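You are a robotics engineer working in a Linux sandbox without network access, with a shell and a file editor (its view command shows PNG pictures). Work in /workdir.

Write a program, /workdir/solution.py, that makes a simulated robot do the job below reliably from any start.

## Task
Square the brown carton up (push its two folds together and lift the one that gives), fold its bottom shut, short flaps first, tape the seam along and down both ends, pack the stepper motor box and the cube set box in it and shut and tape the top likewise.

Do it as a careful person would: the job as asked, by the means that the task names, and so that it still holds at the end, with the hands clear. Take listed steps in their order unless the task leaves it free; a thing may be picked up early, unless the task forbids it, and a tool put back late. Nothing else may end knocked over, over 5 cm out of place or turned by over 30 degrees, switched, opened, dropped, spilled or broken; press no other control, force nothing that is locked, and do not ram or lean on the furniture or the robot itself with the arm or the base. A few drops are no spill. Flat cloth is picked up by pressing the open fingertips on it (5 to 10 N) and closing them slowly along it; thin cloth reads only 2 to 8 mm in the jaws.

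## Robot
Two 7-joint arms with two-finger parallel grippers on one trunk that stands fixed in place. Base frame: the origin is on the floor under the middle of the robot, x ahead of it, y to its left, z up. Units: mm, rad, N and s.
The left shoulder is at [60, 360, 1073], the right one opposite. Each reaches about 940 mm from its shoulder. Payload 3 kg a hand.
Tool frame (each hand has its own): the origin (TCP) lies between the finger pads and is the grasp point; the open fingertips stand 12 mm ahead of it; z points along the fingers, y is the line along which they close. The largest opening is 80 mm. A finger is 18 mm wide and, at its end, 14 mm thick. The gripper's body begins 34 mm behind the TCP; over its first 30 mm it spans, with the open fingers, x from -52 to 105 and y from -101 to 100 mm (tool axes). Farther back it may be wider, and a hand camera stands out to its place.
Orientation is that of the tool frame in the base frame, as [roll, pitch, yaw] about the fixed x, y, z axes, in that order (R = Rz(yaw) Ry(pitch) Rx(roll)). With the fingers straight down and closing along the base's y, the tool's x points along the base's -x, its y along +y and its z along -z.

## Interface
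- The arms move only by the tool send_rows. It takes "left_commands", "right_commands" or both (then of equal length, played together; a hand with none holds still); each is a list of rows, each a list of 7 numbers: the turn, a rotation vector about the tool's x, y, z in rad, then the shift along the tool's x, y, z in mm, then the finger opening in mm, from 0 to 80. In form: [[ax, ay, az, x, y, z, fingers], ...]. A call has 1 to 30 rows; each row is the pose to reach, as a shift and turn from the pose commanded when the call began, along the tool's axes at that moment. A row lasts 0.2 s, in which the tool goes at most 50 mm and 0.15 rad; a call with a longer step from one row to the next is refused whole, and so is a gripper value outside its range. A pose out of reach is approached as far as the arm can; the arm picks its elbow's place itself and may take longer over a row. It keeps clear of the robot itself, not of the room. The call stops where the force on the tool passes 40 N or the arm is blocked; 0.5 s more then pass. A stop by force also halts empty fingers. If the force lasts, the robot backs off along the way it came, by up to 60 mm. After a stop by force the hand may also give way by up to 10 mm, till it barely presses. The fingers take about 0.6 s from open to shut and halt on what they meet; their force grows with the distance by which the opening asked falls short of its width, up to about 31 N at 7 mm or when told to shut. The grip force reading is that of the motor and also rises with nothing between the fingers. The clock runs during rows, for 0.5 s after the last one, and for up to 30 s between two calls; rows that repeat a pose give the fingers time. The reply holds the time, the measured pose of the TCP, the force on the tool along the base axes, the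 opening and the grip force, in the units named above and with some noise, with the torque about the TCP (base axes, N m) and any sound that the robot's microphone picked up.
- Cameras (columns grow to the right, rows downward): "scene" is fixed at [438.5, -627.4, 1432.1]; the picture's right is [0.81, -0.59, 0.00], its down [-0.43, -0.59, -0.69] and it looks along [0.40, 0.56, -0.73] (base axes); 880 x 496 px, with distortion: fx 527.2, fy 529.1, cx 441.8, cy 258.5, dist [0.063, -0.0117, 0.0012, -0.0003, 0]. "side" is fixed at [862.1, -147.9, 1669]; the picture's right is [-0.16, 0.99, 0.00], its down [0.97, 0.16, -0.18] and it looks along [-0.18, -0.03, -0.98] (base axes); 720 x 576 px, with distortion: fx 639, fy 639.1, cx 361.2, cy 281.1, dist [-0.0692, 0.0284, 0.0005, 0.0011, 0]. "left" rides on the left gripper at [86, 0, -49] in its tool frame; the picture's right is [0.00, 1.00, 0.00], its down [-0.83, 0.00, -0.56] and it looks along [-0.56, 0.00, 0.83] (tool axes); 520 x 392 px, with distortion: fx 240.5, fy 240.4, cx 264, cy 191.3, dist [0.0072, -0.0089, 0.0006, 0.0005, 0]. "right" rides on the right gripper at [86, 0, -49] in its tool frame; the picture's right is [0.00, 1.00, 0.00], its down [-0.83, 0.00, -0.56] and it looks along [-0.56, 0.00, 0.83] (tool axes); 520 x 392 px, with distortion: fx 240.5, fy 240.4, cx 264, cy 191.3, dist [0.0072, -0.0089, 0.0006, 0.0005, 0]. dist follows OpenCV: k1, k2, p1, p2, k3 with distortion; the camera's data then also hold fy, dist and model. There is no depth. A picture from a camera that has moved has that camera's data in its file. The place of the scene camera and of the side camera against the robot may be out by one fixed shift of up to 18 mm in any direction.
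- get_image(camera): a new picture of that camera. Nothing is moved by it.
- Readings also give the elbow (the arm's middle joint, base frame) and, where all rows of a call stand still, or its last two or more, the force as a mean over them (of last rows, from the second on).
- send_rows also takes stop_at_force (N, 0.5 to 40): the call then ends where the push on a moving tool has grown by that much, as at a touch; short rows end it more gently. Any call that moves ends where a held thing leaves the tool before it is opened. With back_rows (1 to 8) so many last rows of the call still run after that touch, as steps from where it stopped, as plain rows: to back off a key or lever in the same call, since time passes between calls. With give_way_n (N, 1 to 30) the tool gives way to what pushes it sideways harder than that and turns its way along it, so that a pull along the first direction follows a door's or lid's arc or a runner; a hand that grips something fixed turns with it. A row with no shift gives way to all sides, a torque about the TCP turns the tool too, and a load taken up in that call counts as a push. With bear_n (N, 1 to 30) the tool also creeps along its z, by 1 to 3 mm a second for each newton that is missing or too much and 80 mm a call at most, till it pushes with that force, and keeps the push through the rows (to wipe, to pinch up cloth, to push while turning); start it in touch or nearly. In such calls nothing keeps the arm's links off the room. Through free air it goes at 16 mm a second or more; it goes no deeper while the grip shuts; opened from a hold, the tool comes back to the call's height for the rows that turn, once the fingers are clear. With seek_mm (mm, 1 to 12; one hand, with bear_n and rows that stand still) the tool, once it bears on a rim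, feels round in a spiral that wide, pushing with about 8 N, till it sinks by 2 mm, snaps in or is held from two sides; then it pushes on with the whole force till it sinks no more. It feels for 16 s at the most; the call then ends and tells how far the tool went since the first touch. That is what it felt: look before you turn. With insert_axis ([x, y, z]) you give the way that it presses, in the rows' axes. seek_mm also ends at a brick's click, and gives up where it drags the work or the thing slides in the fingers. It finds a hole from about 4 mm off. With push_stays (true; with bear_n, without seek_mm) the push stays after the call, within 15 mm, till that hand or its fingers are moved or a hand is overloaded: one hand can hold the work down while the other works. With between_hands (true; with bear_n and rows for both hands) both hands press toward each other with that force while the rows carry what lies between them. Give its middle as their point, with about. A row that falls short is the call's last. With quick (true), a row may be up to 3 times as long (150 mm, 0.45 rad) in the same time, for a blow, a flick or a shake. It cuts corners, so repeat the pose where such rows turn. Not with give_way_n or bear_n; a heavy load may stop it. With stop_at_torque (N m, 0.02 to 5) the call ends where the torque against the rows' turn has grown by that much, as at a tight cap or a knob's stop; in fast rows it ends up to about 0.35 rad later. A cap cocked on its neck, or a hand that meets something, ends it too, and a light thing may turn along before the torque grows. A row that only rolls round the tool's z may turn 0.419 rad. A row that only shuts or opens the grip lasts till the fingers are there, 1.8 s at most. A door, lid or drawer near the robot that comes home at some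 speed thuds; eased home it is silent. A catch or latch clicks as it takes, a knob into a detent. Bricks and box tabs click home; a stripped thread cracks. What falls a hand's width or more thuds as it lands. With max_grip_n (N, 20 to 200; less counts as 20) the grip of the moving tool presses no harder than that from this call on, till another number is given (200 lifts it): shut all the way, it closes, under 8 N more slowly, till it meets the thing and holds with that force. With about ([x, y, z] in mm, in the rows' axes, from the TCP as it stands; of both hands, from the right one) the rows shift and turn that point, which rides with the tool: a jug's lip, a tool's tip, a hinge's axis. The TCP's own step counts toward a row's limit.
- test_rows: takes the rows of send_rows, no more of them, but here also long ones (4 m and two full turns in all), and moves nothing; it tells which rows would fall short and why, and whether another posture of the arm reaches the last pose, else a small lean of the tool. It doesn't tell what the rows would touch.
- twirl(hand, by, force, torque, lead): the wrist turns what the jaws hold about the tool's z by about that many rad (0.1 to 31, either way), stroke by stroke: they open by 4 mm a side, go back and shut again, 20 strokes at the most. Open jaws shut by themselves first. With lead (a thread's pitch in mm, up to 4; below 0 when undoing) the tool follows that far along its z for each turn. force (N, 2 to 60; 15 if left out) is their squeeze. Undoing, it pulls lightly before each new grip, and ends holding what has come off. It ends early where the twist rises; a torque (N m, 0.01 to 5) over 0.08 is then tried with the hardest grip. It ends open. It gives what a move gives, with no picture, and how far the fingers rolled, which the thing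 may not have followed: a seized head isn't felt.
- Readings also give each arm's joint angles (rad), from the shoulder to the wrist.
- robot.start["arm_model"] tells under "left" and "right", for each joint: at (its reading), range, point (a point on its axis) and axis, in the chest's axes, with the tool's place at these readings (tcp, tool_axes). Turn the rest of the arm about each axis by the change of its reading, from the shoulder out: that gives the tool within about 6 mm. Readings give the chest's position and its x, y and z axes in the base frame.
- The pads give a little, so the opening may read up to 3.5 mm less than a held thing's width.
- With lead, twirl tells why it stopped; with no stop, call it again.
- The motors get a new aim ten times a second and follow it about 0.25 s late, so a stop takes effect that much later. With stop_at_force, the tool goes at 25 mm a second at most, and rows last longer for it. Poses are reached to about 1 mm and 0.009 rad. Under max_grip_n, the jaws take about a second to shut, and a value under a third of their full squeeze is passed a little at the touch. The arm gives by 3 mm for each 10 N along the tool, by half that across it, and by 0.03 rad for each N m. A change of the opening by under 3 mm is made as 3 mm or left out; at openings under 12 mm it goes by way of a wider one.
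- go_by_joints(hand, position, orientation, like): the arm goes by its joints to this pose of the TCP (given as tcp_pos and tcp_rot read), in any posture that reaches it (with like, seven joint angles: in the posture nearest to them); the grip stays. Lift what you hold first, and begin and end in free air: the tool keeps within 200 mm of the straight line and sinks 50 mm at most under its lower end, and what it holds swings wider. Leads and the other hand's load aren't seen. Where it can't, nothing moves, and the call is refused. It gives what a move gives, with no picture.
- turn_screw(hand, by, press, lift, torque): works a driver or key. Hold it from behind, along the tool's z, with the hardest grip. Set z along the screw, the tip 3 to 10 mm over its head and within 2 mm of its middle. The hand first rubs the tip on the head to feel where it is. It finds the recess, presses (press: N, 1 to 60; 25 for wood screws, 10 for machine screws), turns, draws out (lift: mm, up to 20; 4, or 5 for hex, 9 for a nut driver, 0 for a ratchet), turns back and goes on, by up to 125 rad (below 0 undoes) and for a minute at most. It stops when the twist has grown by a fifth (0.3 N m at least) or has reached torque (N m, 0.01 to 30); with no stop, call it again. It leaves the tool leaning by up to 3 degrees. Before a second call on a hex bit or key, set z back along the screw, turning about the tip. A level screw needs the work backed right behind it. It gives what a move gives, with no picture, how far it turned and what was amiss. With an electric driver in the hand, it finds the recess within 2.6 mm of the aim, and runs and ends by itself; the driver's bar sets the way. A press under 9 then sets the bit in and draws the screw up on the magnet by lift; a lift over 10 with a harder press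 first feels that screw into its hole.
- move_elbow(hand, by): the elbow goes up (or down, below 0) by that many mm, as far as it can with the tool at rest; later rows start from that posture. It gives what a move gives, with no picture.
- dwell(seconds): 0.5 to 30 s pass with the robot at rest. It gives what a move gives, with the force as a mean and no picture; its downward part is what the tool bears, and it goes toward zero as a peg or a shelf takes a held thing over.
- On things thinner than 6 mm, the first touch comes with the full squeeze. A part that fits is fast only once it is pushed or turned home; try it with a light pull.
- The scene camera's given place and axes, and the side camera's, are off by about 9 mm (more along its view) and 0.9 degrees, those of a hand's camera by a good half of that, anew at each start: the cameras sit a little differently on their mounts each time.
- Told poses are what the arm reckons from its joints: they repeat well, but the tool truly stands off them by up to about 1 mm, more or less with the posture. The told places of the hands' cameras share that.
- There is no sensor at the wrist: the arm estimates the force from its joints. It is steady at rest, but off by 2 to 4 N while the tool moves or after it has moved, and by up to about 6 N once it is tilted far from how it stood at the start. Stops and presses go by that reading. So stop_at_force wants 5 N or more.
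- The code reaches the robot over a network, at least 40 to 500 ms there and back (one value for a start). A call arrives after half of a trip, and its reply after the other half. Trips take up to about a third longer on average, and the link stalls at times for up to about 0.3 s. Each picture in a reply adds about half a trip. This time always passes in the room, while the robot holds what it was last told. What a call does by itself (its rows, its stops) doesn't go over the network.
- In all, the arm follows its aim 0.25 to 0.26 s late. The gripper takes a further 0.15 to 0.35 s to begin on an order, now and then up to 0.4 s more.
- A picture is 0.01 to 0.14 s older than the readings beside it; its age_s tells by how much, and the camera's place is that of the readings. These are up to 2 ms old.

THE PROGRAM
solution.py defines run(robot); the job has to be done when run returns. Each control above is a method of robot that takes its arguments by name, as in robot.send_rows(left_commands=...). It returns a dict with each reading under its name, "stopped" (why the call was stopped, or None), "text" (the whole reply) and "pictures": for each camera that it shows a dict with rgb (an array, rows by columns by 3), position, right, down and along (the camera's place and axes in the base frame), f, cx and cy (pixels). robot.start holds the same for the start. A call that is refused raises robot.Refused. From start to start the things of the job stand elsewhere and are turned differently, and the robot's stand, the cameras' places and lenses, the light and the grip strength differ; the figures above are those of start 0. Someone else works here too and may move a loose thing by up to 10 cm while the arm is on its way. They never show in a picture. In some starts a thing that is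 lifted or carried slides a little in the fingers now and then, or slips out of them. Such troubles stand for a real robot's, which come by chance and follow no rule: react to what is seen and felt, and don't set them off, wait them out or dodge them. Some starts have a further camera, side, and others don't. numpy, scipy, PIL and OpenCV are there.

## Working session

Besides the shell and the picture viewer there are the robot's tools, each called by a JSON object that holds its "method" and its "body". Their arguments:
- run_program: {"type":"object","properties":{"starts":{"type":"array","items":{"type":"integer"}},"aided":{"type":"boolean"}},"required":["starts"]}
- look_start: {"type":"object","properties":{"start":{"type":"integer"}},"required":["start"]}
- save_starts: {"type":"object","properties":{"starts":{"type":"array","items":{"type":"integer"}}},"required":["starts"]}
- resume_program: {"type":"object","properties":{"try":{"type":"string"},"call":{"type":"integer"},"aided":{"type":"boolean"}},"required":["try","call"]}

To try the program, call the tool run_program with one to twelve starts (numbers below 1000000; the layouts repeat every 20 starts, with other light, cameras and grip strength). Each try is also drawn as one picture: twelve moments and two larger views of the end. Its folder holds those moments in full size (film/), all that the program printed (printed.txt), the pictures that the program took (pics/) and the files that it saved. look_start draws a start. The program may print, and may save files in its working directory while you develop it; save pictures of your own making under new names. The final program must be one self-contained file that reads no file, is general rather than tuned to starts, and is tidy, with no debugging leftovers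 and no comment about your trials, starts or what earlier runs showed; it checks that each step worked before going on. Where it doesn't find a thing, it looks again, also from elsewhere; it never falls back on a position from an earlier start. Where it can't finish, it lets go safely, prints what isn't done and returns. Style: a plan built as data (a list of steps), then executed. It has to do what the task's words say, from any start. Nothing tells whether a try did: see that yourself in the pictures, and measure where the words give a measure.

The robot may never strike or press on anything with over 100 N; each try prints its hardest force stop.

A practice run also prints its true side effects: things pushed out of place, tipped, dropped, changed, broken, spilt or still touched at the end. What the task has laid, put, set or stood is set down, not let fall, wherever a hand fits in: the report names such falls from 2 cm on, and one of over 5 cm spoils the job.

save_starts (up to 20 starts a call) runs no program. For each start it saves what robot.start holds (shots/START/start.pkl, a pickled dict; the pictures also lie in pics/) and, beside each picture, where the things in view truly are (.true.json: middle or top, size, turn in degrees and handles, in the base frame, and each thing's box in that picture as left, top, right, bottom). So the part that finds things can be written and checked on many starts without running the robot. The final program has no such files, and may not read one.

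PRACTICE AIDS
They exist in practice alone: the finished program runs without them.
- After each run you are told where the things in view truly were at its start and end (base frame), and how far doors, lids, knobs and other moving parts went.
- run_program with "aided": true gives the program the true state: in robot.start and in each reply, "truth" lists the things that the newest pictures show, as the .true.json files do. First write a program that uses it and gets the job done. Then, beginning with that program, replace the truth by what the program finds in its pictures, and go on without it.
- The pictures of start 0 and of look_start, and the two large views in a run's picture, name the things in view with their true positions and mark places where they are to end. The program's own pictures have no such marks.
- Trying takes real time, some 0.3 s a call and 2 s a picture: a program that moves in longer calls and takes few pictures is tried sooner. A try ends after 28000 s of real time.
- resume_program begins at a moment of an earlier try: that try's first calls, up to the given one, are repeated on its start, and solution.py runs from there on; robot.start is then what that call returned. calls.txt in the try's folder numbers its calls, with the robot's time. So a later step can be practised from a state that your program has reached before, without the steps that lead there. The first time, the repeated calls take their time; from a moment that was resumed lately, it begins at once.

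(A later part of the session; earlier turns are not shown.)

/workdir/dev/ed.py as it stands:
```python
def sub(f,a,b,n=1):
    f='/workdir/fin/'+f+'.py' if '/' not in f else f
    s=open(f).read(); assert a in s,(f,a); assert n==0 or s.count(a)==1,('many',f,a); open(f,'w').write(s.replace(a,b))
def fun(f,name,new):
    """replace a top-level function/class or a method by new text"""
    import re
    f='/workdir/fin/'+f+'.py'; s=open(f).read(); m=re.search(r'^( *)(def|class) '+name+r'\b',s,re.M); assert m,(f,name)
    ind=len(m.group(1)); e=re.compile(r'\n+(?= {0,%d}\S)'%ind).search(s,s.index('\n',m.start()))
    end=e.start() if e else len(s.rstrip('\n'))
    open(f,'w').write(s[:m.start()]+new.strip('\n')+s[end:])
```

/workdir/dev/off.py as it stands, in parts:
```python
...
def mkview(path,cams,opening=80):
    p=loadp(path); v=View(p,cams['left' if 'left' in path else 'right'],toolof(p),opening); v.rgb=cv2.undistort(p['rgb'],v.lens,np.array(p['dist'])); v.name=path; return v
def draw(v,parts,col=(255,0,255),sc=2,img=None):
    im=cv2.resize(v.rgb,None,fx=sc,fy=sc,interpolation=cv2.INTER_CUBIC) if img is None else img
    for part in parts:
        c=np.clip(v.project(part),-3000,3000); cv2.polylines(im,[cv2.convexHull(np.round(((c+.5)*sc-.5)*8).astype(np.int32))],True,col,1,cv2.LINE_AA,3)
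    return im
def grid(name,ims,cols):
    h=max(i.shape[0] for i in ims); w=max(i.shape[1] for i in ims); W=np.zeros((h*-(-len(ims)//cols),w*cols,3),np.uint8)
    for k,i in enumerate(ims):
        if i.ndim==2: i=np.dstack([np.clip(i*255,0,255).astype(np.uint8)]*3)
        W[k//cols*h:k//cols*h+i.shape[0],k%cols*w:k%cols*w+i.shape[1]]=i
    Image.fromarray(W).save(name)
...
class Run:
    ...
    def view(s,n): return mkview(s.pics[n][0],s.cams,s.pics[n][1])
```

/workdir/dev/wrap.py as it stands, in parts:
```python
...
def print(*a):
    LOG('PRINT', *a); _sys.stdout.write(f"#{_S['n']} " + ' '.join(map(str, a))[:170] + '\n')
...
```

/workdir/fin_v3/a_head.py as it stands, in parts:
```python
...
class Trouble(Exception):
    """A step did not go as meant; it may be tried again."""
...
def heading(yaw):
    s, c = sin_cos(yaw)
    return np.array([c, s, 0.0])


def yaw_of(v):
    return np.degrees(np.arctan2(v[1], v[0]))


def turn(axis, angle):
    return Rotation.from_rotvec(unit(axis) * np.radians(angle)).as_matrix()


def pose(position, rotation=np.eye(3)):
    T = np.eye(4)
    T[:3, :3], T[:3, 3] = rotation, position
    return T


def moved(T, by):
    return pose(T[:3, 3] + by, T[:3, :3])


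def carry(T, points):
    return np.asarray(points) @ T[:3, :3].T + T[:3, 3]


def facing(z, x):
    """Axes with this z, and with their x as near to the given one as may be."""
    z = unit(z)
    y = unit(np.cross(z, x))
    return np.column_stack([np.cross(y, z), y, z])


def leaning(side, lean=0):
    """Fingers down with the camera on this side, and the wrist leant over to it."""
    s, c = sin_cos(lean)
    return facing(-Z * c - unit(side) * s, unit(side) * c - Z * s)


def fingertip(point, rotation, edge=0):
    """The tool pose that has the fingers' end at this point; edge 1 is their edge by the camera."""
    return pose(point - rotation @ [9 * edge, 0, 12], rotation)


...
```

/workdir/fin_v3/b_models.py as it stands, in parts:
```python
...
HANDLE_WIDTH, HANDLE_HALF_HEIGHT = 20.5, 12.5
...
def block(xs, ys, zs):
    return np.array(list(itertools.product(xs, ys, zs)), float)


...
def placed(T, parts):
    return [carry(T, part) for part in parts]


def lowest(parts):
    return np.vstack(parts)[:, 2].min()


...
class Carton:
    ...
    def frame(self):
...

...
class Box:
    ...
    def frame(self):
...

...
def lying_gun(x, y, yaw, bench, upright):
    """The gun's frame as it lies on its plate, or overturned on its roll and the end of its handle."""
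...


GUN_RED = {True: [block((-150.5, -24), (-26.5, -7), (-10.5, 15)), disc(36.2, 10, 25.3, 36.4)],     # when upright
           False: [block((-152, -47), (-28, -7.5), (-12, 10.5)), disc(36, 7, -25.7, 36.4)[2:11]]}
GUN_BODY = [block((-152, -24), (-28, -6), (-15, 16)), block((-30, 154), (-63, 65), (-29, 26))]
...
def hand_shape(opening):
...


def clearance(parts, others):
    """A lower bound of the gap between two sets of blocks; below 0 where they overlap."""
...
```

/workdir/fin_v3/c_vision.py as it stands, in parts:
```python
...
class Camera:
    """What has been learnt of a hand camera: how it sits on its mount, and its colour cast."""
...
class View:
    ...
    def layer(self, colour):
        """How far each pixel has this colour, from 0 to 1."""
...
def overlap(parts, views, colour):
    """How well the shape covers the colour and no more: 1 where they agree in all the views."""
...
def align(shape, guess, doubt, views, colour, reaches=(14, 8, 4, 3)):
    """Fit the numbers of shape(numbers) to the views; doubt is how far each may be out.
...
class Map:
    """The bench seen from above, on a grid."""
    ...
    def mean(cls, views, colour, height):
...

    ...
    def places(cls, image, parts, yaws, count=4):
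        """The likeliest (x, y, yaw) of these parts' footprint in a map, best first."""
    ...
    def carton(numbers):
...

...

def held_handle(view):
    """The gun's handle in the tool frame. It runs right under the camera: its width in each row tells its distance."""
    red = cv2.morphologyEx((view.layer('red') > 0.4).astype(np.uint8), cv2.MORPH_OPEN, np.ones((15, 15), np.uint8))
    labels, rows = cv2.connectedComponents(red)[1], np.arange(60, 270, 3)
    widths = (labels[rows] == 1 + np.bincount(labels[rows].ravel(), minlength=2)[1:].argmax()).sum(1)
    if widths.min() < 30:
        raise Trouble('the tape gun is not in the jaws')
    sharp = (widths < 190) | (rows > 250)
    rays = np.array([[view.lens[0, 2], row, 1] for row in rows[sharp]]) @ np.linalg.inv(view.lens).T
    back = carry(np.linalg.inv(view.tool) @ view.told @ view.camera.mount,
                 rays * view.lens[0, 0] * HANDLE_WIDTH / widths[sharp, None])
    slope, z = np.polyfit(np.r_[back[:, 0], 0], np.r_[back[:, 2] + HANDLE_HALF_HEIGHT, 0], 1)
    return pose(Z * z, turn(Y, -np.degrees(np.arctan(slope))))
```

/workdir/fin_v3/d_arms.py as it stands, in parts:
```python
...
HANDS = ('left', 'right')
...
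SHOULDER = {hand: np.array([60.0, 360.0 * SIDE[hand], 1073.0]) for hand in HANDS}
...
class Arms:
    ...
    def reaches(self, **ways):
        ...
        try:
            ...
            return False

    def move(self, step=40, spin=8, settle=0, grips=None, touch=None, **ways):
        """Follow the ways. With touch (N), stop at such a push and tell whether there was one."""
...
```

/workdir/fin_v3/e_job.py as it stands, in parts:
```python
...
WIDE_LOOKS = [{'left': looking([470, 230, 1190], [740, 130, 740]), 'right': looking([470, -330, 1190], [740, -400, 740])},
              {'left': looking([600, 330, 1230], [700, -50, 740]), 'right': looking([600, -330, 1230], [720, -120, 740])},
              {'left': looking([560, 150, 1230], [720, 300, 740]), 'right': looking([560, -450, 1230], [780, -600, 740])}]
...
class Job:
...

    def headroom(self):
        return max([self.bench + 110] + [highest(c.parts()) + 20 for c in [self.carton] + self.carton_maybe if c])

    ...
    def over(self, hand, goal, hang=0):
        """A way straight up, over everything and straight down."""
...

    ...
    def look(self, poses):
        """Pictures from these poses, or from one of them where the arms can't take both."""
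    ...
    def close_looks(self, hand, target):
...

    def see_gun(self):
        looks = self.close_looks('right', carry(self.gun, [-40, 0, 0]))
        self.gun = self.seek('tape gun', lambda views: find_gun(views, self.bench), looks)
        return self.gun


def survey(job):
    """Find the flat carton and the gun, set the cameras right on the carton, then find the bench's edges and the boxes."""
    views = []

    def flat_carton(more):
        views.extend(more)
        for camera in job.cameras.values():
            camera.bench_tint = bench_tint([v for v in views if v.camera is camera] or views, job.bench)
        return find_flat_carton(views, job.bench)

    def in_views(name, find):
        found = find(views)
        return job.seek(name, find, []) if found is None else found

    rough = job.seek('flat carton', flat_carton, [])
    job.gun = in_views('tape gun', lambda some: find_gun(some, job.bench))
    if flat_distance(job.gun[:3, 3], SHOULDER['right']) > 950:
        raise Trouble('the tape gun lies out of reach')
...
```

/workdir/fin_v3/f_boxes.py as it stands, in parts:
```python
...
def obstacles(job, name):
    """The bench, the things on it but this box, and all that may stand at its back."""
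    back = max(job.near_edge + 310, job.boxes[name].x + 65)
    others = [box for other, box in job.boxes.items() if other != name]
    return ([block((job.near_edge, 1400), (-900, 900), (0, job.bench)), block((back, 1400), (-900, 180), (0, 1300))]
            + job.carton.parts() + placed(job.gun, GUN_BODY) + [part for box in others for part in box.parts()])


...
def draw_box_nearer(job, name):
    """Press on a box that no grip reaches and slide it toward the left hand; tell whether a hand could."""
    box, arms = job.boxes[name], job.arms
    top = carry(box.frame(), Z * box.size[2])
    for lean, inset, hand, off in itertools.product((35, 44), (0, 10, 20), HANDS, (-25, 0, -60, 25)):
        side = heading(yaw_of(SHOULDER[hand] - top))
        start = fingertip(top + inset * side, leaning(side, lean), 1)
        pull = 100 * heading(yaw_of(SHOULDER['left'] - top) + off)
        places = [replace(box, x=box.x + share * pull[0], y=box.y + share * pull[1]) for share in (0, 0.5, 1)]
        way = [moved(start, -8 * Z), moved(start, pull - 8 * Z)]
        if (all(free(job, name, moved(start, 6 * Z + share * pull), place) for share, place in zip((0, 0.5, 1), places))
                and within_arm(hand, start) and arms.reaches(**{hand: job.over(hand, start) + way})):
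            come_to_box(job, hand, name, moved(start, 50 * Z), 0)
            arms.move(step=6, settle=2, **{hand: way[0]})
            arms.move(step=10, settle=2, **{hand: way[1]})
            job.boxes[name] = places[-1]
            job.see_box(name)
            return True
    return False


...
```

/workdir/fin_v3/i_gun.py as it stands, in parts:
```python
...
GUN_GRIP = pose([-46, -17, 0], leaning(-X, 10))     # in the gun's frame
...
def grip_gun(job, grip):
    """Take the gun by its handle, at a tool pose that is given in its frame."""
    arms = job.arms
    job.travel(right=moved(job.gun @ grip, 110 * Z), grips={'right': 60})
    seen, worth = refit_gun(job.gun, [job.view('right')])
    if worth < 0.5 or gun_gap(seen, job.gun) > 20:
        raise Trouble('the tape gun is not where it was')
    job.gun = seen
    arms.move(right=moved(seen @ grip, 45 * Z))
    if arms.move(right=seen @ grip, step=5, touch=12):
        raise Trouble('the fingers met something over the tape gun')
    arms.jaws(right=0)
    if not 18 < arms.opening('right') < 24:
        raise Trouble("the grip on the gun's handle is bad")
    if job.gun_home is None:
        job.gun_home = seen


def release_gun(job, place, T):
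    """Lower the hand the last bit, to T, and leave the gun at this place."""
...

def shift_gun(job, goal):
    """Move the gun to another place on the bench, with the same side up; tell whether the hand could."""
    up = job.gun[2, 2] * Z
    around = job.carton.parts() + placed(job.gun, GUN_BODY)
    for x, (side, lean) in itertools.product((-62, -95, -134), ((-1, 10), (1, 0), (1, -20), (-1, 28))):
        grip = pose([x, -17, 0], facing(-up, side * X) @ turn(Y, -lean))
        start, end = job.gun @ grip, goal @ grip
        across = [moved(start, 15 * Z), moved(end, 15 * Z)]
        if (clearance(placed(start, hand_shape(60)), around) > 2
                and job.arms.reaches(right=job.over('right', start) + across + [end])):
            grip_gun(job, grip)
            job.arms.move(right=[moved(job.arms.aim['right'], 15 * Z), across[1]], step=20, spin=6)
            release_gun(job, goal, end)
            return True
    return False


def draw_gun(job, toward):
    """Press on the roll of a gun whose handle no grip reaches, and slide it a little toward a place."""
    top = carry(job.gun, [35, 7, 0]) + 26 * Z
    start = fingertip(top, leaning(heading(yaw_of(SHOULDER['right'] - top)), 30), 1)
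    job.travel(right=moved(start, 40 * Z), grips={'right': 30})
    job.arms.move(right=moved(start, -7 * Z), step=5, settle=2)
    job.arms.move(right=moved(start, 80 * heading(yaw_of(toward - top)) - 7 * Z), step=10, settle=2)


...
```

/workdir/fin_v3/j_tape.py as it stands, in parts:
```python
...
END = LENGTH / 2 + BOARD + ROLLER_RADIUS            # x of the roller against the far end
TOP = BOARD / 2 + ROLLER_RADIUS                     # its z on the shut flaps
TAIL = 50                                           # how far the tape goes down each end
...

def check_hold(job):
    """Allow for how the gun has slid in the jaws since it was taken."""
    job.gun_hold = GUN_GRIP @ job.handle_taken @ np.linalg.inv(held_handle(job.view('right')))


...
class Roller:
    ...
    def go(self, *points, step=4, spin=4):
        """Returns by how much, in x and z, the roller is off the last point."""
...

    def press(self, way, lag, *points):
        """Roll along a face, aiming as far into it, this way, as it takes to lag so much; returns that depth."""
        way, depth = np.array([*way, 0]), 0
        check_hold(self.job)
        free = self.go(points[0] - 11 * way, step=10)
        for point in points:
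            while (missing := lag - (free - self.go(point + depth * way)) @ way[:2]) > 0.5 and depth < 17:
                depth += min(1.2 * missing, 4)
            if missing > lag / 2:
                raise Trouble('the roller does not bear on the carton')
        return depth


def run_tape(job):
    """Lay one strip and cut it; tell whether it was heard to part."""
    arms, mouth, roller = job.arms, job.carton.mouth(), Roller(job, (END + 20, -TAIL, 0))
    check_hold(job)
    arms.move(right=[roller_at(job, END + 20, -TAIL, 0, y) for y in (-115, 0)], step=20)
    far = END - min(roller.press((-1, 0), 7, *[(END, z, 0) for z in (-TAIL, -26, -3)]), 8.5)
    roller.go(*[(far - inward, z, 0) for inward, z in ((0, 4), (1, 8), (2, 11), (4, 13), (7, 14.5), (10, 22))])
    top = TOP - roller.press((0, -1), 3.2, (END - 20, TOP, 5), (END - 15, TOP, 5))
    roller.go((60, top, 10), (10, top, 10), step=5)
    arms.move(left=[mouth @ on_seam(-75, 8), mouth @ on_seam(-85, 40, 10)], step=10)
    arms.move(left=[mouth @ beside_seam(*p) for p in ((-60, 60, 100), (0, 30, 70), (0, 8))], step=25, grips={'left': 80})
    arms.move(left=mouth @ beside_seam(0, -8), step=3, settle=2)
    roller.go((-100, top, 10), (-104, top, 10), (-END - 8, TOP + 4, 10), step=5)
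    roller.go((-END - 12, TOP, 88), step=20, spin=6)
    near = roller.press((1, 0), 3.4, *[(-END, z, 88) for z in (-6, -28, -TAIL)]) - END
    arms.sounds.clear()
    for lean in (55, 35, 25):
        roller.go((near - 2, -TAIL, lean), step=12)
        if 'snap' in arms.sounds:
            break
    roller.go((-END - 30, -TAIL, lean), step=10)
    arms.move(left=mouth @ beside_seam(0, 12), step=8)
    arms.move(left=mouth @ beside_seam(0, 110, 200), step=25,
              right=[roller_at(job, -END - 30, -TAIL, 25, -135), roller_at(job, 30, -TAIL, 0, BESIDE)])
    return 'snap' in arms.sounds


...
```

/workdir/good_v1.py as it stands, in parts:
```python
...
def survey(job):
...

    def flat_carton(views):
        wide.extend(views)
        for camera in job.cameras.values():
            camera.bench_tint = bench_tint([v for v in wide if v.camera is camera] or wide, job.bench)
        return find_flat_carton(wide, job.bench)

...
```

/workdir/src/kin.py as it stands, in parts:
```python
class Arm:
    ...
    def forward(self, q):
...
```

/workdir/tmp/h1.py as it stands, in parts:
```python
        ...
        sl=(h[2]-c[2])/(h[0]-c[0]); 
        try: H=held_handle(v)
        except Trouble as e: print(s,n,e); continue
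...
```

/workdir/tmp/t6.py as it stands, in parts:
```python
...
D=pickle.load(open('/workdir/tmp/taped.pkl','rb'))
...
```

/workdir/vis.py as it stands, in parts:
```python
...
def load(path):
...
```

```bash
cd /workdir && cat > tmp/g3.py <<'E'
import glob,re,sys,numpy as np
for d in sorted(glob.glob('runs/'+sys.argv[1]+'_*')):
    L=open(d+'/log.txt').read().split('\n'); cur=None
    for i,l in enumerate(L):
        m=re.match(r'#(\d+) = go \[([^\]]*)\] off \[([^\]]*)\] grip (\S+)',l)
        if m:
            p=eval(m[2]); o=eval(m[3])
            if p==(126.2,-50,0): cur={'free':o[0],'g':m[4],'n':m[1],'rip':0}
            elif cur and p[2]==0 and p[1]<0: cur[p[1]]=(round(115.2-p[0],1),round(o[0]-cur['free'],1)); cur['rip']+=L[i-1].count('rip')*('heard' in L[i-1])
            elif cur: print(d[9:],cur); cur=None
        if '= tape_shown' in l: print('     ',l)
E
python tmp/g3.py 044
```

```text
start1 {'free': -0.6, 'g': '44.4', 'n': '190', 'rip': 2, -50: (7.5, 6.6), -26: (8.7, 7.2), -3: (8.7, 6.8)}
      #246 = tape_shown (1.00 1.00 1.00) 0.0s
start1 {'free': -0.5, 'g': '44.3', 'n': '408', 'rip': 3, -50: (7.6, 7.1), -26: (7.6, 6.9), -3: (7.6, 6.6)}
      #462 = tape_shown (1.00 1.00 1.00) 0.0s
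start10 {'free': 0.4, 'g': '35.0', 'n': '200', 'rip': 2, -50: (7.5, 6.5), -26: (8.5, 7.0), -3: (8.5, 6.5)}
      #255 = tape_shown (1.00 1.00 1.00) 0.0s
start10 {'free': 0.3, 'g': '35.0', 'n': '417', 'rip': 3, -50: (7.1, 7.0), -26: (7.1, 6.6), -3: (7.1, 6.7)}
      #468 = tape_shown (1.00 1.00 1.00) 0.0s
start13 {'free': -0.4, 'g': '31.4', 'n': '201', 'rip': 2, -50: (7.4, 6.7), -26: (8.3, 6.9), -3: (8.3, 6.7)}
      #255 = tape_shown (1.00 1.00 1.00) 0.0s
start13 {'free': 0.1, 'g': '30.5', 'n': '437', 'rip': 3, -50: (7.6, 6.6), -26: (8.5, 7.0), -3: (9.2, 6.9)}
      #490 = tape_shown (1.00 1.00 1.00) 0.0s
start14 {'free': -0.4, 'g': '24.5', 'n': '267', 'rip': 2, -50: (8.0, 6.6), -26: (8.9, 6.9), -3: (10.0, 7.1)}
      #325 = tape_shown (1.00 1.00 1.00) 0.0s
start15 {'free': -0.3, 'g': '24.7', 'n': '201', 'rip': 2, -50: (9.4, 6.7), -26: (10.7, 7.2), -3: (11.8, 7.1)}
      #269 = tape_shown (1.00 1.00 1.00) 0.0s
start15 {'free': -0.5, 'g': '25.1', 'n': '504', 'rip': 0, -50: (18.8, 4.4), -26: (18.8, 3.9), -3: (18.8, 4.5)}
start15 {'free': -0.7, 'g': '25.6', 'n': '593', 'rip': 3, -50: (9.1, 6.6), -26: (10.9, 6.8), -3: (11.9, 7.0)}
      #649 = tape_shown (1.00 1.00 1.00) 0.0s
start16 {'free': -0.3, 'g': '26.7', 'n': '201', 'rip': 2, -50: (12.5, 7.1), -26: (14.1, 6.8), -3: (16.4, 7.0)}
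      #263 = tape_shown (1.00 1.00 1.00) 0.0s
start16 {'free': -0.7, 'g': '26.6', 'n': '445', 'rip': 3, -50: (5.9, 7.0), -26: (7.5, 6.7), -3: (8.8, 7.0)}
      #498 = tape_shown (1.00 1.00 1.00) 0.0s
start17 {'free': -0.2, 'g': '44.0', 'n': '209', 'rip': 2, -50: (6.1, 6.9), -26: (6.8, 7.0), -3: (6.8, 6.6)}
      #263 = tape_shown (1.00 1.00 1.00) 0.0s
start17 {'free': -1, 'g': '44.0', 'n': '424', 'rip': 3, -50: (4.7, 6.6), -26: (5.5, 7.4), -3: (5.5, 7)}
      #477 = tape_shown (1.00 1.00 1.00) 0.0s
start18 {'free': -0.3, 'g': '26.3', 'n': '210', 'rip': 2, -50: (17.6, 5.7), -26: (17.6, 5.6), -3: (17.6, 5.1)}
start18 {'free': -1.2, 'g': '26.0', 'n': '274', 'rip': 3, -50: (8.4, 6.7), -26: (9.6, 6.7), -3: (10.6, 6.6)}
      #328 = tape_shown (1.00 1.00 1.00) 0.0s
start18 {'free': -0.6, 'g': '25.7', 'n': '556', 'rip': 3, -50: (13.0, 6.6), -26: (14.5, 6.8), -3: (17.2, 6.6)}
start18 {'free': -0.4, 'g': '26.4', 'n': '638', 'rip': 3, -50: (9.3, 6.9), -26: (10.5, 6.6), -3: (11.6, 6.9)}
      #744 = tape_shown (1.00 1.00 1.00) 0.0s
start19 {'free': -1.1, 'g': '22.2', 'n': '206', 'rip': 1, -50: (9.6, 7.0), -26: (10.8, 6.6), -3: (13.3, 6.8)}
      #265 = tape_shown (0.30 1.00 1.00) 0.0s
      #269 = tape_shown (0.30 1.00 1.00) 0.0s
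start19 {'free': 0.2, 'g': '22.3', 'n': '299', 'rip': 2, -50: (17.7, 5.8), -26: (17.7, 4.7), -3: (17.7, 4.3)}
      #358 = tape_shown (1.00 1.00 1.00) 0.0s
start19 {'free': -0.8, 'g': '21.6', 'n': '520', 'rip': 3, -50: (17.5, 6.1), -26: (17.5, 5.1), -3: (17.5, 5.0)}
      #580 = tape_shown (1.00 1.00 1.00) 0.0s
start3 {'free': -0.2, 'g': '37.7', 'n': '191', 'rip': 2, -50: (6.9, 7.0), -26: (7.7, 7.2), -3: (7.7, 6.9)}
      #246 = tape_shown (1.00 1.00 1.00) 0.0s
start3 {'free': -0.2, 'g': '37.8', 'n': '406', 'rip': 3, -50: (7.0, 6.7), -26: (7.8, 7.3), -3: (7.8, 7.0)}
      #458 = tape_shown (1.00 1.00 1.00) 0.0s
start9 {'free': -0.4, 'g': '24.0', 'n': '211', 'rip': 2, -50: (18.0, 5.6), -26: (18.0, 5.1), -3: (18.0, 4.8)}
      #273 = tape_shown (1.00 1.00 1.00) 0.0s
start9 {'free': -0.3, 'g': '24.4', 'n': '435', 'rip': 3, -50: (18.6, 5.8), -26: (18.6, 5.0), -3: (18.6, 4.7)}
      #493 = tape_shown (1.00 1.00 1.00) 0.0s
```

```bash
cd /workdir && cat > tmp/a1.py <<'E'
import json,glob,sys
src=open('/workdir/dry.py').read().split("if __name__")[0]; D={}; exec(src,D)
import numpy as np
np.set_printoptions(precision=0,suppress=True,linewidth=200)
def gaps(ql,qr):
    L,R=D['caps']('left',np.array(ql)),D['caps']('right',np.array(qr))
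    return sorted((round(float(D['segd'](a[0],a[1],b[0],b[1])-a[2]-b[2])),i,j) for i,a in L.items() for j,b in R.items())[:3]
for d in sorted(glob.glob('runs/'+sys.argv[1]+'_*')):
    j=json.load(open(d+'/log.json'))['joints']; lines={l.split()[0][1:]:l for l in open(d+'/log.txt') if ' r[' in l or ' l[' in l}
    g=sorted((gaps(*q)[0],n) for n,q in j.items())[:4]
    print(d[9:],[(n,a,' '.join(lines[n].split()[2:4])[:22]) for a,n in g])
j=json.load(open('runs/044_start17/log.json'))['joints']
for n in ('140','141','160'):
    print(n,gaps(*j[n]),j[n]); 
    for h,q in zip(('left','right'),j[n]):
        T,P,A=D['ARM'][h].forward(np.array(q)); print('  ',h,'elbow',P[3],'wrist',P[5],'j7',P[6],'tcp',T[:3,3])
E
python tmp/a1.py 044
```

```text
start1 [('284', (24, 'cam', 'cam'), 'travel come_to_carton'), ('125', (25, 'cam', 'cam'), 'travel come_to_carton'), ('423', (30, 'hand', 'hand'), 'run_tape tape'), ('422', (30, 'l7', 'hand'), 'go run_tape')]
start10 [('135', (24, 'cam', 'cam'), 'travel come_to_carton'), ('293', (25, 'cam', 'cam'), 'travel come_to_carton'), ('429', (32, 'l7', 'hand'), 'go run_tape'), ('213', (33, 'l7', 'hand'), 'go run_tape')]
start12 [('6', (95, 'hand', 'hand'), 'travel look'), ('18', (104, 'wr', 'wr'), 'travel look'), ('102', (155, 'wr', 'fore'), 'travel look'), ('156', (155, 'wr', 'fore'), 'travel look')]
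start13 [('293', (25, 'cam', 'cam'), 'travel come_to_carton'), ('136', (27, 'cam', 'cam'), 'travel come_to_carton'), ('214', (32, 'l7', 'hand'), 'go run_tape'), ('451', (33, 'l7', 'hand'), 'go run_tape')]
start14 [('363', (24, 'cam', 'cam'), 'travel come_to_carton'), ('142', (25, 'cam', 'cam'), 'travel come_to_carton'), ('283', (33, 'l7', 'hand'), 'go run_tape'), ('284', (34, 'l7', 'hand'), 'run_tape tape')]
start15 [('136', (25, 'cam', 'cam'), 'travel come_to_carton'), ('307', (26, 'cam', 'cam'), 'travel come_to_carton'), ('217', (30, 'l7', 'hand'), 'go run_tape'), ('610', (31, 'l7', 'hand'), 'go run_tape')]
start16 [('136', (24, 'cam', 'cam'), 'travel come_to_carton'), ('301', (24, 'cam', 'cam'), 'travel come_to_carton'), ('222', (32, 'l7', 'hand'), 'go run_tape'), ('459', (32, 'l7', 'hand'), 'go run_tape')]
start17 [('301', (24, 'cam', 'cam'), 'travel come_to_carton'), ('125', (26, 'cam', 'cam'), 'travel come_to_carton'), ('222', (32, 'l7', 'hand'), 'go run_tape'), ('437', (32, 'l7', 'hand'), 'go run_tape')]
start18 [('145', (24, 'cam', 'cam'), 'travel come_to_carton'), ('366', (24, 'cam', 'cam'), 'travel come_to_carton'), ('289', (34, 'l7', 'hand'), 'go run_tape'), ('653', (34, 'l7', 'hand'), 'go run_tape')]
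start19 [('396', (22, 'cam', 'cam'), 'travel come_to_carton'), ('126', (26, 'cam', 'cam'), 'travel come_to_carton'), ('541', (32, 'l7', 'hand'), 'go run_tape'), ('224', (33, 'l7', 'hand'), 'go run_tape')]
start3 [('284', (25, 'cam', 'cam'), 'travel come_to_carton'), ('126', (26, 'cam', 'cam'), 'travel come_to_carton'), ('204', (32, 'l7', 'hand'), 'go run_tape'), ('419', (32, 'l7', 'hand'), 'go run_tape')]
start9 [('311', (25, 'cam', 'cam'), 'travel come_to_carton'), ('146', (26, 'cam', 'cam'), 'travel come_to_carton'), ('232', (33, 'l7', 'hand'), 'go run_tape'), ('453', (34, 'l7', 'hand'), 'go run_tape')]
140 [(64, 'wr', 'fore'), (70, 'l7', 'fore'), (77, 'cam', 'cam')] [[0.524, 0.518, 0.103, 1.946, -0.803, 0.29, 1.079], [0.157, 0.829, 0.291, 1.307, -0.22, 1.058, -2.416]]
   left elbow [ 253.  239. 1307.] wrist [ 495.   52. 1060.] j7 [560. -45. 987.] tcp [606. -58. 899.]
   right elbow [ 339. -292. 1228.] wrist [ 677. -137. 1103.] j7 [753. -96. 995.] tcp [750. -94. 895.]
141 [(59, 'wr', 'fore'), (62, 'l7', 'fore'), (71, 'cam', 'cam')] [[0.41, 0.543, 0.251, 1.913, -0.614, 0.433, 0.869], [-0.086, 0.894, 0.635, 1.384, -0.66, 0.977, -2.182]]
   left elbow [ 264.  249. 1302.] wrist [ 497.   42. 1064.] j7 [567. -46. 983.] tcp [600. -55. 889.]
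   right elbow [ 351. -336. 1219.] wrist [ 670. -148. 1087.] j7 [748. -93. 987.] tcp [758. -95. 887.]
160 [(59, 'wr', 'fore'), (62, 'l7', 'fore'), (72, 'l7', 'wr')] [[0.532, 0.518, 0.12, 1.953, -0.501, 0.377, 0.805], [-0.059, 0.874, 0.595, 1.408, -0.639, 0.944, -2.178]]
   left elbow [ 251.  236. 1307.] wrist [ 487.   43. 1059.] j7 [561. -43. 980.] tcp [595. -53. 887.]
   right elbow [ 348. -331. 1223.] wrist [ 664. -144. 1083.] j7 [743. -89. 984.] tcp [755. -92. 884.]
```

```bash
cd /workdir && grep -n -A8 "def outside_short_flap" fin_v2/h_flaps.py fin_old/h_flaps.py | grep lean; grep -n "135\|168" fin_v2/h_flaps.py; grep -h "fold_short" runs/040_start9/log.txt runs/040_start12/log.txt | grep -i "reach\|STOP" | cut -c1-420 | head -5; for r in runs/044*; do grep -h "wait fold_short" $r/log.txt | head -1| cut -c1-170; done
```

```text
fin_v2/h_flaps.py-38-    """The shut fingertips on a short flap, so far from its crease; the leans keep the hands apart and in reach."""
fin_v2/h_flaps.py-40-    lean = np.interp(angle, (0, 45, 135, 150, 168), (20, 28, 28, 20, 20) if hand == 'left' else (-7, 2, 2, -2, -7))
fin_v2/h_flaps.py-43-    return fingertip(point, leaning(out, lean), np.clip((angle + lean - 90) / 15, -1, 1))
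40:    lean = np.interp(angle, (0, 45, 135, 150, 168), (20, 28, 28, 20, 20) if hand == 'left' else (-7, 2, 2, -2, -7))
66:    trace(job, outside_short_flap, inward + [(135, 30)] * deep, step=6)
68:        trace(job, outside_short_flap, [(150, 31), (168, 32)], step=3)
#143 278s  trace fold_short_flaps l[604,-63,896] e[11.4,-3.4,14.4] F[1,0,5] o0.0 T[-0.09,-0.28,-0.06] r[748,-98,891] e[-10.4,4.6,13.2] F[-5,1,7] o0.0 T[-0.28,-0.15,-0.08] left hand out of reach, approached as far as the arm can: row 2 (row 2: the arm would meet the other arm; short by 4.0 mm and 0.07 rad) 
#177 335s  trace fold_short_flaps l[605,-58,895] e[11.7,-3.9,14.5] F[0,0,8] o0.0 r[749,-95,890] e[-10.4,4.2,13.6] F[-7,2,11] o0.0 left hand out of reach, approached as far as the arm can: row 2 (row 2: the arm would meet the other arm; short by 4.0 mm and 0.07 rad) 
#142 356s dwel wait fold_short_flaps l[601,-58,889] e[4.2,-0.5,6.5] F[11,-4,8] o0.0 r[762,-98,888] e[-1.5,3.2,9.2] F[-6,3,16] o0.0 T[-0.47,0.3,-0.02] 
#152 370s dwel wait fold_short_flaps l[604,-51,888] e[3.9,-0.5,7.1] F[8,-3,10] o0.0 T[0.39,-0.27,-0.11] r[766,-91,886] e[-0.9,2.8,8.8] F[-8,0,14] o0.0 
#153 314s dwel wait fold_short_flaps l[602,-52,887] e[3.6,-0.3,5.5] F[8,-2,10] o0.0 r[765,-91,886] e[-0.6,2,8.5] F[-5,2,14] o0.0 
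#159 338s dwel wait fold_short_flaps l[604,-50,889] e[4.8,-0.7,6.8] F[9,-0,11] o0.0 T[-0.08,-0.31,-0.12] r[764,-91,887] e[-1.6,3.4,8.4] F[-11,0,13] o0.0 
#153 304s dwel wait fold_short_flaps l[601,-61,888] e[4,-0.7,6.5] F[10,-3,8] o0.0 r[762,-100,886] e[-1.5,2.6,8.5] F[-8,1,12] o0.0 
#153 312s dwel wait fold_short_flaps l[599,-48,888] e[4.2,-0.5,6.5] F[15,-4,8] o0.0 T[0.18,0.34,-0.11] r[759,-88,886] e[-2.3,3,8.4] F[-9,1,13] o0.0 
#161 334s dwel wait fold_short_flaps l[594,-52,886] e[3,-0.9,5.5] F[9,-2,9] o0.0 r[755,-91,885] e[-2.6,4.4,8] F[-11,3,12] o0.0 
#162 322s dwel wait fold_short_flaps l[599,-58,888] e[3.6,-0.6,6] F[11,-2,9] o0.0 T[0.16,0.12,-0.18] r[762,-97,887] e[-0.7,2.2,8.9] F[-6,2,14] o0.0 T[-0.2,0.2,-0.15] 
#143 296s dwel wait fold_short_flaps l[595,-59,888] e[3.4,0.2,4.9] F[10,-3,8] o0.0 T[0.13,0.24,0.14] r[758,-97,887] e[-1.3,2.6,8.3] F[-8,3,15] o0.0 T[-0.25,0.08,-0.33] 
#143 296s dwel wait fold_short_flaps l[599,-55,888] e[4,-1,6.7] F[8,-1,11] o0.0 r[761,-96,887] e[-0.4,1.6,9.1] F[-3,-0,14] o0.0 T[0.13,0.38,-0.11] 
#163 339s dwel wait fold_short_flaps l[601,-50,888] e[3.6,-0.5,6.5] F[9,-2,8] o0.0 r[763,-91,887] e[-0.6,2.1,9.2] F[-7,1,14] o0.0 grep: fin_old/h_flaps.py: No such file or directory
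```

```bash
cd /workdir && cp -r fin fin_v3b 2>/dev/null; cat > tmp/e1.py <<'E'
exec(open('/workdir/dev/ed.py').read())
fun('c_vision','refit_gun','''
def refit_gun(gun, views):
    """The gun fitted from about where it is, and how well it then agrees with the views; if it lies flat, it stays so."""
    def place(numbers):
        return pose(gun[:3, 3] + numbers[:3], Rotation.from_rotvec(np.radians(numbers[3:])).as_matrix() @ gun[:3, :3])

    def shape(numbers):
        return placed(place(numbers), GUN_RED[hub_side])

    sides = [carry(np.linalg.inv(gun), view.told[:3, 3])[2] > 0 for view in views]
    hub_side, loose = np.mean(sides) > 0.5, 15 if abs(gun[2, 2]) < 0.995 else 0.01
    views = [view for view, side in zip(views, sides) if side == hub_side]
    numbers, fit = align(shape, np.zeros(6), (30, 30, loose, loose, loose, 15), views, 'red', (24, 14, 8, 4, 3))
    parts = shape(numbers)
    return place(numbers), (fit + min(overlap(parts, views, 'red'), overlap(parts[:1], views, 'red'))) / 2
''')
fun('c_vision','find_gun','''
def find_gun(views, bench):
    """The pose of the tape gun, or None. It lies on either side or, after a fall, may lean on something."""
    def best(rests):
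        fits = []
        for rest in rests:
            parts = placed(rest, GUN_RED[rest[2, 2] > -0.5])
            image = Map.mean(views, 'red', np.mean([part[:, 2].mean() for part in parts]) + 5)
            fits += [refit_gun(pose([x, y, 0], turn(Z, yaw)) @ rest, views)
                     for x, y, yaw in Map.places(image, parts, range(0, 360, 6), 2)]
        return max(fits, key=lambda fit: fit[1])

    gun, worth = best(lying_gun(0, 0, 0, bench, upright) for upright in (True, False))
    if worth < 0.72 and len(views) > 2:
        leant = best(pose(Z * (bench + 30 + 1.5 * abs(slope)), turn(Y, slope) @ turn(X, roll))
                     for slope in (22, 45, -30) for roll in (0, 90, 180, 270))
        gun, worth = leant if leant[1] > worth + 0.08 else (gun, worth)
    return gun if worth > (0.55 if len(views) > 2 else 0.72) else None
''')
E
python tmp/e1.py; cat > tmp/g4.py <<'E'
exec(open('/workdir/dev/off.py').read())
r=Run('044_start14'); ims=[]
for ns in ([507,511],[506,507,510,511],[491,507,511],[491,511,515],[490,491,507,511,515]):
    vs=[r.view(n) for n in ns]; t=time.time(); g=find_gun(vs,740.6)
    if g is None: print(ns,None,time.time()-t); continue
    print(ns,g[:3,3],'handle',carry(g,[-93,-17,0]),'x',g[:3,0],'z',g[:3,2],'tilt %.0f'%np.degrees(np.arccos(g[2,2])),'worth %.2f'%refit_gun(g,vs)[1],'%.1fs'%(time.time()-t))
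ims=[draw(v,placed(g,GUN_RED[True]),(0,255,255),1) for v in vs]; grid('tmp/m.png',ims,3)
E
python tmp/g4.py
```

```text
[507, 511] None 0.5161645412445068
[506, 507, 510, 511] [ 664.17 -250.39  804.85] handle [ 648.19 -166.61  845.64] x [ 0.   -0.93 -0.37] z [ 0.39 -0.34  0.85] tilt 31 worth 0.88 4.0s
[491, 507, 511] [ 663.74 -250.17  805.2 ] handle [ 648.19 -166.29  845.96] x [ 0.   -0.93 -0.37] z [ 0.41 -0.33  0.85] tilt 32 worth 0.92 3.6s
[491, 511, 515] [ 663.6  -250.36  804.75] handle [ 648.1  -166.53  845.62] x [ 0.   -0.93 -0.37] z [ 0.42 -0.34  0.85] tilt 32 worth 0.91 3.6s
[490, 491, 507, 511, 515] [ 663.72 -250.31  804.86] handle [ 648.14 -166.48  845.71] x [ 0.   -0.93 -0.37] z [ 0.41 -0.34  0.85] tilt 32 worth 0.90 4.2s
```

```bash
cd /workdir && cat > tmp/g5.py <<'E'
exec(open('/workdir/dev/off.py').read())
import re,copy
for d in sorted(glob.glob('/workdir/runs/044_*'))+['/workdir/runs/042_start4','/workdir/runs/043_start5']:
    r=Run(d); L=open(d+'/log.txt').read().split('\n'); out=[]
    for i,l in enumerate(L):
        if '= find_gun' not in l: continue
        n=int(l.split()[0][1:])
        if n>515 and d.endswith('14'): continue
        ns=[k for k in (n-1,n) if k in r.pics]
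        if n<12:
            cams={h:Camera() for h in r.cams}
            for h in cams: cams[h].bench_tint=r.cams[h].bench_tint
            ns=[k for k in r.pics if k<=n]; vs=[mkview(r.pics[k][0],cams,80) for k in ns]; b=750
        else: vs=[r.view(k) for k in ns]; b=r.states[max(r.states)]['bench']
        ws=[]; r0=refit_gun
        def refit_gun(g,v): x=r0(g,v); ws.append(x); return x
        g=find_gun(vs,b); refit_gun=r0; g,w=max(ws,key=lambda f:f[1])
        t=[x for k in ns for x in r.pics[k][2] or [] if 'gun' in x['name']]
        e=np.linalg.norm(g[:2,3]-t[0]['centre'][:2]) if t else -1
        out.append(f"{n}:{len(vs)}v w{w:.2f} e{e:.0f}"+('o' if g[2,2]<0 else ''))
    print(d[18:],' | '.join(out))
E
python tmp/g5.py
```

```text
start1 4:2v w0.73 e-1 | 170:1v w0.85 e1 | 238:1v w0.86 e0 | 388:1v w0.85 e0 | 455:1v w0.86 e1
start10 4:2v w0.79 e-1 | 180:1v w0.86 e2 | 247:1v w0.87 e2 | 397:1v w0.87 e2 | 461:1v w0.86 e2
start12 4:2v w0.63 e-1
start13 4:2v w0.78 e-1 | 181:1v w0.86 e1 | 247:1v w0.86 e1 | 417:1v w0.86 e1 | 483:1v w0.86 e0
start14 4:2v w0.68 e-1o | 187:1v w0.89 e2 | 215:1v w0.00 e592o | 219:1v w0.29 e94o | 222:1v w0.00 e592 | 225:1v w0.38 e67o | 229:2v w0.62 e1 | 248:1v w0.86 e1 | 317:1v w0.85 e1 | 466:1v w0.85 e1 | 494:1v w0.00 e623o | 497:1v w0.00 e555 | 500:1v w0.00 e623 | 503:1v w0.38 e-1 | 507:2v w0.35 e23 | 511:2v w0.45 e12 | 515:2v w0.37 e13
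start15 4:2v w0.72 e-1 | 181:1v w0.86 e1 | 245:1v w0.85 e1 | 261:1v w0.86 e3 | 410:1v w0.87 e2 | 454:1v w0.88 e2 | 470:1v w0.86 e1 | 543:1v w0.85 e1 | 559:1v w0.86 e1 | 642:1v w0.86 e2
start16 4:2v w0.74 e-1o | 181:1v w0.86 e1 | 255:1v w0.86 e1 | 425:1v w0.86 e0 | 491:1v w0.86 e0
start17 4:2v w0.62 e-1 | 189:1v w0.88 e0 | 255:1v w0.89 e1 | 404:1v w0.89 e1 | 470:1v w0.89 e1
start18 4:2v w0.60 e-1 | 190:1v w0.85 e0 | 254:1v w0.87 e1 | 321:1v w0.88 e1 | 470:1v w0.88 e1 | 497:1v w0.35 e53o | 518:1v w0.86 e0 | 537:1v w0.85 e1 | 603:1v w0.88 e1 | 679:1v w0.00 e315o | 682:1v w0.45 e68o | 685:1v w0.34 e6o | 688:1v w0.26 e97o | 692:2v w0.77 e1o | 706:1v w0.77 e1o | 723:1v w0.89 e0 | 737:1v w0.87 e1
start19 4:2v w0.72 e-1 | 171:1v w0.86 e1 | 257:1v w0.86 e1 | 279:1v w0.86 e1 | 351:1v w0.86 e1 | 500:1v w0.87 e0 | 573:1v w0.86 e1
start3 4:2v w0.65 e-1 | 171:1v w0.86 e1 | 238:1v w0.87 e1 | 386:1v w0.88 e1 | 451:1v w0.87 e1
start9 4:2v w0.58 e-1 | 191:1v w0.85 e1 | 265:1v w0.85 e0 | 415:1v w0.85 e1 | 486:1v w0.86 e1
start4 223:1v w0.85 e1o | 240:1v w0.77 e1o | 259:1v w0.89 e1 | 275:1v w0.88 e0 | 282:1v w0.89 e0 | 350:1v w0.88 e1
start5 145:1v w0.86 e0 | 219:1v w0.87 e0 | 235:1v w0.86 e0
```

```bash
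cd /workdir && cat > tmp/e2.py <<'E'
exec(open('/workdir/dev/ed.py').read())
sub('c_vision','def find_gun(views, bench):','def find_gun(views, bench, least_worth):')
sub('c_vision','return gun if worth > (0.55 if len(views) > 2 else 0.72) else None','return gun if worth > least_worth else None')
fun('c_vision','held_handle','''
def held_handle(view):
    """The gun's handle in the tool frame. It runs right under the camera: its width in each row tells its distance.

    Its end is out of the picture, unless it has slid along."""
    red = cv2.morphologyEx((view.layer('red') > 0.4).astype(np.uint8), cv2.MORPH_OPEN, np.ones((15, 15), np.uint8))
    labels, rows = cv2.connectedComponents(red)[1], np.arange(12, 270, 3)
    widths = (labels[rows] == 1 + np.bincount(labels[rows].ravel(), minlength=2)[1:].argmax()).sum(1)
    sharp = (widths > 50) & ((widths < 190) | (rows > 250))
    if sharp.sum() < 3:
        raise Trouble('the tape gun is not in the jaws')
    rays = np.array([[view.lens[0, 2], row, 1] for row in rows[sharp]]) @ np.linalg.inv(view.lens).T
    back = carry(np.linalg.inv(view.tool) @ view.told @ view.camera.mount,
                 rays * view.lens[0, 0] * HANDLE_WIDTH / widths[sharp, None])
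    slope, z = np.polyfit(np.r_[back[:, 0], 0], np.r_[back[:, 2] + HANDLE_HALF_HEIGHT, 0], 1)
    return pose([0 if widths[0] > 50 else back[:, 0].max() - 103, 0, z], turn(Y, -np.degrees(np.arctan(slope))))
''')
fun('e_job','seek','''
    def seek(self, name, find, looks, known=None):
        """Look from one place after another till the thing is found; with known views, each look adds to them."""
        for poses in looks + WIDE_LOOKS:
            views = self.look(poses)
            if known is not None:
                known += views
            found = find(known or views) if views else None
            if found is not None:
                return found
        raise Trouble(f'the {name} is not to be seen')
''')
fun('e_job','see_gun','''
    def see_gun(self):
        def find(views):
            return find_gun(views, self.bench, 0.72 if len(views) < 3 else 0.55)

        self.gun = self.seek('tape gun', find, self.close_looks('right', carry(self.gun, [-40, 0, 0]))[:1], [])
        return self.gun
''')
sub('e_job','''    def flat_carton(more):
        views.extend(more)
        for camera''','''    def flat_carton(views):
        for camera''')
sub('e_job','''    def in_views(name, find):
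        found = find(views)
        return job.seek(name, find, []) if found is None else found

    rough = job.seek('flat carton', flat_carton, [])
    job.gun = in_views('tape gun', lambda some: find_gun(some, job.bench))''','''    def in_views(name, find):
        found = find(views)
        return job.seek(name, find, []) if found is None else found

    views = []
    rough = job.seek('flat carton', flat_carton, [], views)
    job.gun = in_views('tape gun', lambda some: find_gun(some, job.bench, 0.5))''')
sub('e_job','''edges and the boxes."""
    views = []

''','''edges and the boxes."""
''')
E
python tmp/e2.py; cat tmp/h1.py; cat > tmp/h2.py <<'E'
exec(open('/workdir/dev/off.py').read())
import re
for d in sorted(glob.glob('/workdir/runs/044_*'))+['/workdir/runs/043_start5']:
    r=Run(d); L=open(d+'/log.txt').read().split('\n'); out=[]
    for i,l in enumerate(L):
        m=re.match(r'#(\d+) = held_handle T\[([^\]]*)\] y\S+ z(\S+)',l)
        if m:
            T=held_handle(r.view(int(m[1]))); a=np.degrees(np.arcsin(T[2,0])); z0=eval(m[2])[2]
            if abs(T[0,3])>0 or abs(T[2,3]-z0)>1 or abs(a-float(m[3]))>1: out.append(f"{m[1]}: x{T[0,3]:.0f} z{T[2,3]:.1f}({z0}) a{a:.1f}({m[3]})")
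    print(d[18:],' | '.join(out))
E
python tmp/h2.py
```

```text
exec(open('dev/off.py').read())
from scipy.stats import theilslopes
ims=[]
for s in sys.argv[1:]:
    R=Run(s); first=None
    for n,(f,o,t) in R.pics.items():
        g=[x for x in t or [] if 'gun' in x['name']]
        if 'right' not in f or not 15<o<30 or not g: continue
        v=R.view(n); c,h=carry(np.linalg.inv(v.tool),[g[0]['centre'],g[0]['handles'][0]])
        sl=(h[2]-c[2])/(h[0]-c[0]); 
        try: H=held_handle(v)
        except Trouble as e: print(s,n,e); continue
        a=np.degrees(np.arcsin(H[2,0]))
        print(s,n,'est z %.1f a %.1f roller %.1f | true z %.1f a %.1f roller %.1f x %.1f'%(H[2,3],a,H[2,3]-187*H[2,0],c[2]-sl*c[0],np.degrees(np.arctan(sl)),c[2]-sl*c[0]-187*np.sin(np.arctan(sl)),c[0]))
start1 
start10 
start12 
start13 
start14 
start15 427: x-16 z13.5(19.4) a3.3(-4.0) | 429: x-17 z17.5(20.4) a3.7(-0.2) | 441: x-22 z19.8(16.5) a8.2(13.6) | 501: x-8 z15.0(23.8) a0.0(-11.0) | 503: x-8 z14.2(23.5) a1.1(-10.4) | 514: x-10 z13.4(22.5) a3.8(-7.8) | 525: x-12 z16.8(23.1) a4.6(-4.0) | 528: x-13 z14.9(20.2) a0.5(-7.2)
start16 
start17 208: x0 z-0.0(0) a-11.7(-10.6)
start18 
start19 
start3 227: x0 z-0.0(0) a-10.6(-11.7)
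start9 
start5 159: x0 z0.1(-2.8) a-10.3(-10.7) | 162: x0 z-0.0(-62.6) a-17.9(25.6) | 180: x0 z-0.6(0.6) a16.0(15.6) | 191: x0 z-2.3(-1.1) a17.9(17.7) | 203: x0 z-0.4(0.6) a16.1(15.9) | 207: x0 z0.7(-0.5) a8.2(7.7)
```

```bash
cd /workdir && cat > tmp/e3.py <<'E'
exec(open('/workdir/dev/ed.py').read())
fun('j_tape','check_hold','''
def check_hold(job, firm=False):
    """Allow for how the gun has turned and slid in the jaws since it was taken; to tape, it must be firm in them."""
    shift = job.handle_taken @ np.linalg.inv(held_handle(job.view('right')))
    job.gun_hold = GUN_GRIP @ shift
    if firm and np.linalg.norm(shift[:3, 3]) > 7:
        raise Trouble('the tape gun has slid in the jaws')
''')
fun('j_tape','press','''
    def press(self, way, lag, *points):
        """Roll along a face, aiming as far into it, this way, as it takes to lag so much; returns that depth."""
        way, depth = np.array([*way, 0]), 0
        check_hold(self.job, firm=True)
        free = self.go(points[0] - 11 * way, step=10)
        for point in points:
            while (missing := lag - (free - self.go(point + depth * way)) @ way[:2]) > 0.5 and depth < 17:
                depth += min(1.2 * missing, 4)
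            if lag - missing < 2:
                raise Trouble('the roller does not bear on the carton')
        return depth
''')
sub('j_tape','''(END + 20, -TAIL, 0))
    check_hold(job)''','''(END + 20, -TAIL, 0))
    check_hold(job, firm=True)''')
sub('j_tape','roller.press((-1, 0), 7, *','roller.press((-1, 0), 8, *')
sub('j_tape','3.2, (END - 20, TOP, 5), (END - 15, TOP, 5))','3.2, (END - 20, TOP, 5))')
sub('h_flaps','else (-7, 2, 2, -2, -7))','else (-7, 2, 2, 2, 0))')
sub('i_gun','''    arms.move(right=moved(seen @ grip, 45 * Z))
''','''    arms.move(right=moved(seen @ grip, 45 * seen[:3, 2] * np.sign(seen[2, 2])))
''')
fun('i_gun','shift_gun','''
def shift_gun(job, goal):
    """Lay the gun down elsewhere on the bench, with the same side up; tell whether the hand could."""
    up, lift = np.sign(job.gun[2, 2]) * Z, (15 if abs(job.gun[2, 2]) > 0.99 else 40) * Z
    around = [job.bench_block()] + job.carton.parts() + placed(job.gun, GUN_BODY)
    for x, (side, lean) in itertools.product((-62, -95, -134), ((-1, 10), (1, 0), (1, -20), (-1, 28))):
        grip = pose([x, -17, 0], facing(-up, side * X) @ turn(Y, -lean))
        start, end = job.gun @ grip, goal @ grip
        way = job.over('right', start) + [moved(start, lift), moved(end, lift), end]
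        if clearance(placed(start, hand_shape(60)), around) > 2 and job.arms.reaches(right=way):
            grip_gun(job, grip)
            job.arms.move(right=[moved(job.arms.aim['right'], lift), moved(end, lift)], step=20, spin=6)
            release_gun(job, goal, end)
            return True
    return False
''')
sub('i_gun','''    top = carry(job.gun, [35, 7, 0]) + 26 * Z
''','''    level = abs(job.gun[2, 2])
    top = carry(job.gun, [35, 7, 0]) + Z / max(level / 26, np.sqrt(max(1 - level ** 2, 0)) / 55)
''')
sub('e_job','''    def headroom(self):''','''    def bench_block(self):
        return block((self.near_edge, 1400), (-900, 900), (0, self.bench))

    def headroom(self):''')
sub('f_boxes','''    return ([block((job.near_edge, 1400), (-900, 900), (0, job.bench)), block((back, 1400), (-900, 180), (0, 1300))]
''','''    return ([job.bench_block(), block((back, 1400), (-900, 180), (0, 1300))]
''')
sub('f_boxes','''    for lean, inset, hand, off in itertools.product((35, 44), (0, 10, 20), HANDS, (-25, 0, -60, 25)):
        side = heading(yaw_of(SHOULDER[hand] - top))
        start = fingertip(top + inset * side, leaning(side, lean), 1)
''','''    spots = ((35, 0), (44, 0), (44, 0.4), (44, 0.8), (50, 0.85))     # the lean, and how far toward the nearest corner
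    for (lean, share), hand, off in itertools.product(spots, HANDS, (-25, 0, -60, 25)):
        side = heading(yaw_of(SHOULDER[hand] - top))
        corner = max(box.parts()[0][1::2], key=lambda point: point @ side)
        start = fingertip(top + share * (corner - top), leaning(side, lean), 1)
''')
sub('f_boxes','''        places = [replace(box, x=box.x + share * pull[0], y=box.y + share * pull[1]) for share in (0, 0.5, 1)]
''','''        places = [replace(box, x=box.x + k * pull[0], y=box.y + k * pull[1]) for k in (0, 0.5, 1)]
''')
sub('f_boxes','''        if (all(free(job, name, moved(start, 6 * Z + share * pull), place) for share, place in zip((0, 0.5, 1), places))
''','''        if (all(free(job, name, moved(start, 6 * Z + k * pull), place) for k, place in zip((0, 0.5, 1), places))
''')
E
python tmp/e3.py; grep -n "def within_arm" -A4 fin/d_arms.py; cat dev/layouts.json | head -c 600; python - <<'E'
exec(open('/workdir/dev/off.py').read())
SH=np.array([60,360,1073.])
for lean in (44,50):
    p=SH*[1,1,0]+[0,0,782]+895*heading(-22); T=fingertip(p,leaning(-heading(-22),lean),1)
    print(lean,np.linalg.norm(T[:3,3]-210*T[:3,2]-SH), lowest(placed(moved(T,14*Z),hand_shape(80)))-740)
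E
```

```text
26:def within_arm(hand, T):
27-    """A first, rough test of reach."""
28-    return np.linalg.norm(T[:3, 3] - 210 * T[:3, 2] - SHOULDER[hand]) < 790
29-
30-
{"0": {"C": [774.0, -180.0, -122.0], "S": [830.0, -15.0, 98.0], "Q": [712.0, 58.0, 45.0], "G": [845.0, -625.0, -9.0], "xe": 582, "yL": 290}, "1": {"C": [758.0, -189.0, -104.0], "S": [805.0, -9.0, 178.0], "Q": [835.0, 150.0, 9.0], "G": [760.0, -540.0, 9.0], "xe": 515, "yL": 370}, "2": {"C": [746.0, -30.0, 93.0], "S": [495.0, 16.0, 171.0], "Q": [430.0, 235.0, -102.0], "G": [330.0, -850.0, 39.0], "xe": 330.0, "yL": 430.0}, "3": {"C": [709.0, -204.0, -66.0], "S": [837.0, 6.0, -178.0], "Q": [739.0, -8.0, -96.0], "G": [790.0, -570.0, 15.0], "xe": 550.0, "yL": 330.0}, "4": {"C": [761.0, -119.0, -106.44 757.6516487298369 31.059186285457713
50 744.2797165518041 19.61815798896498
```

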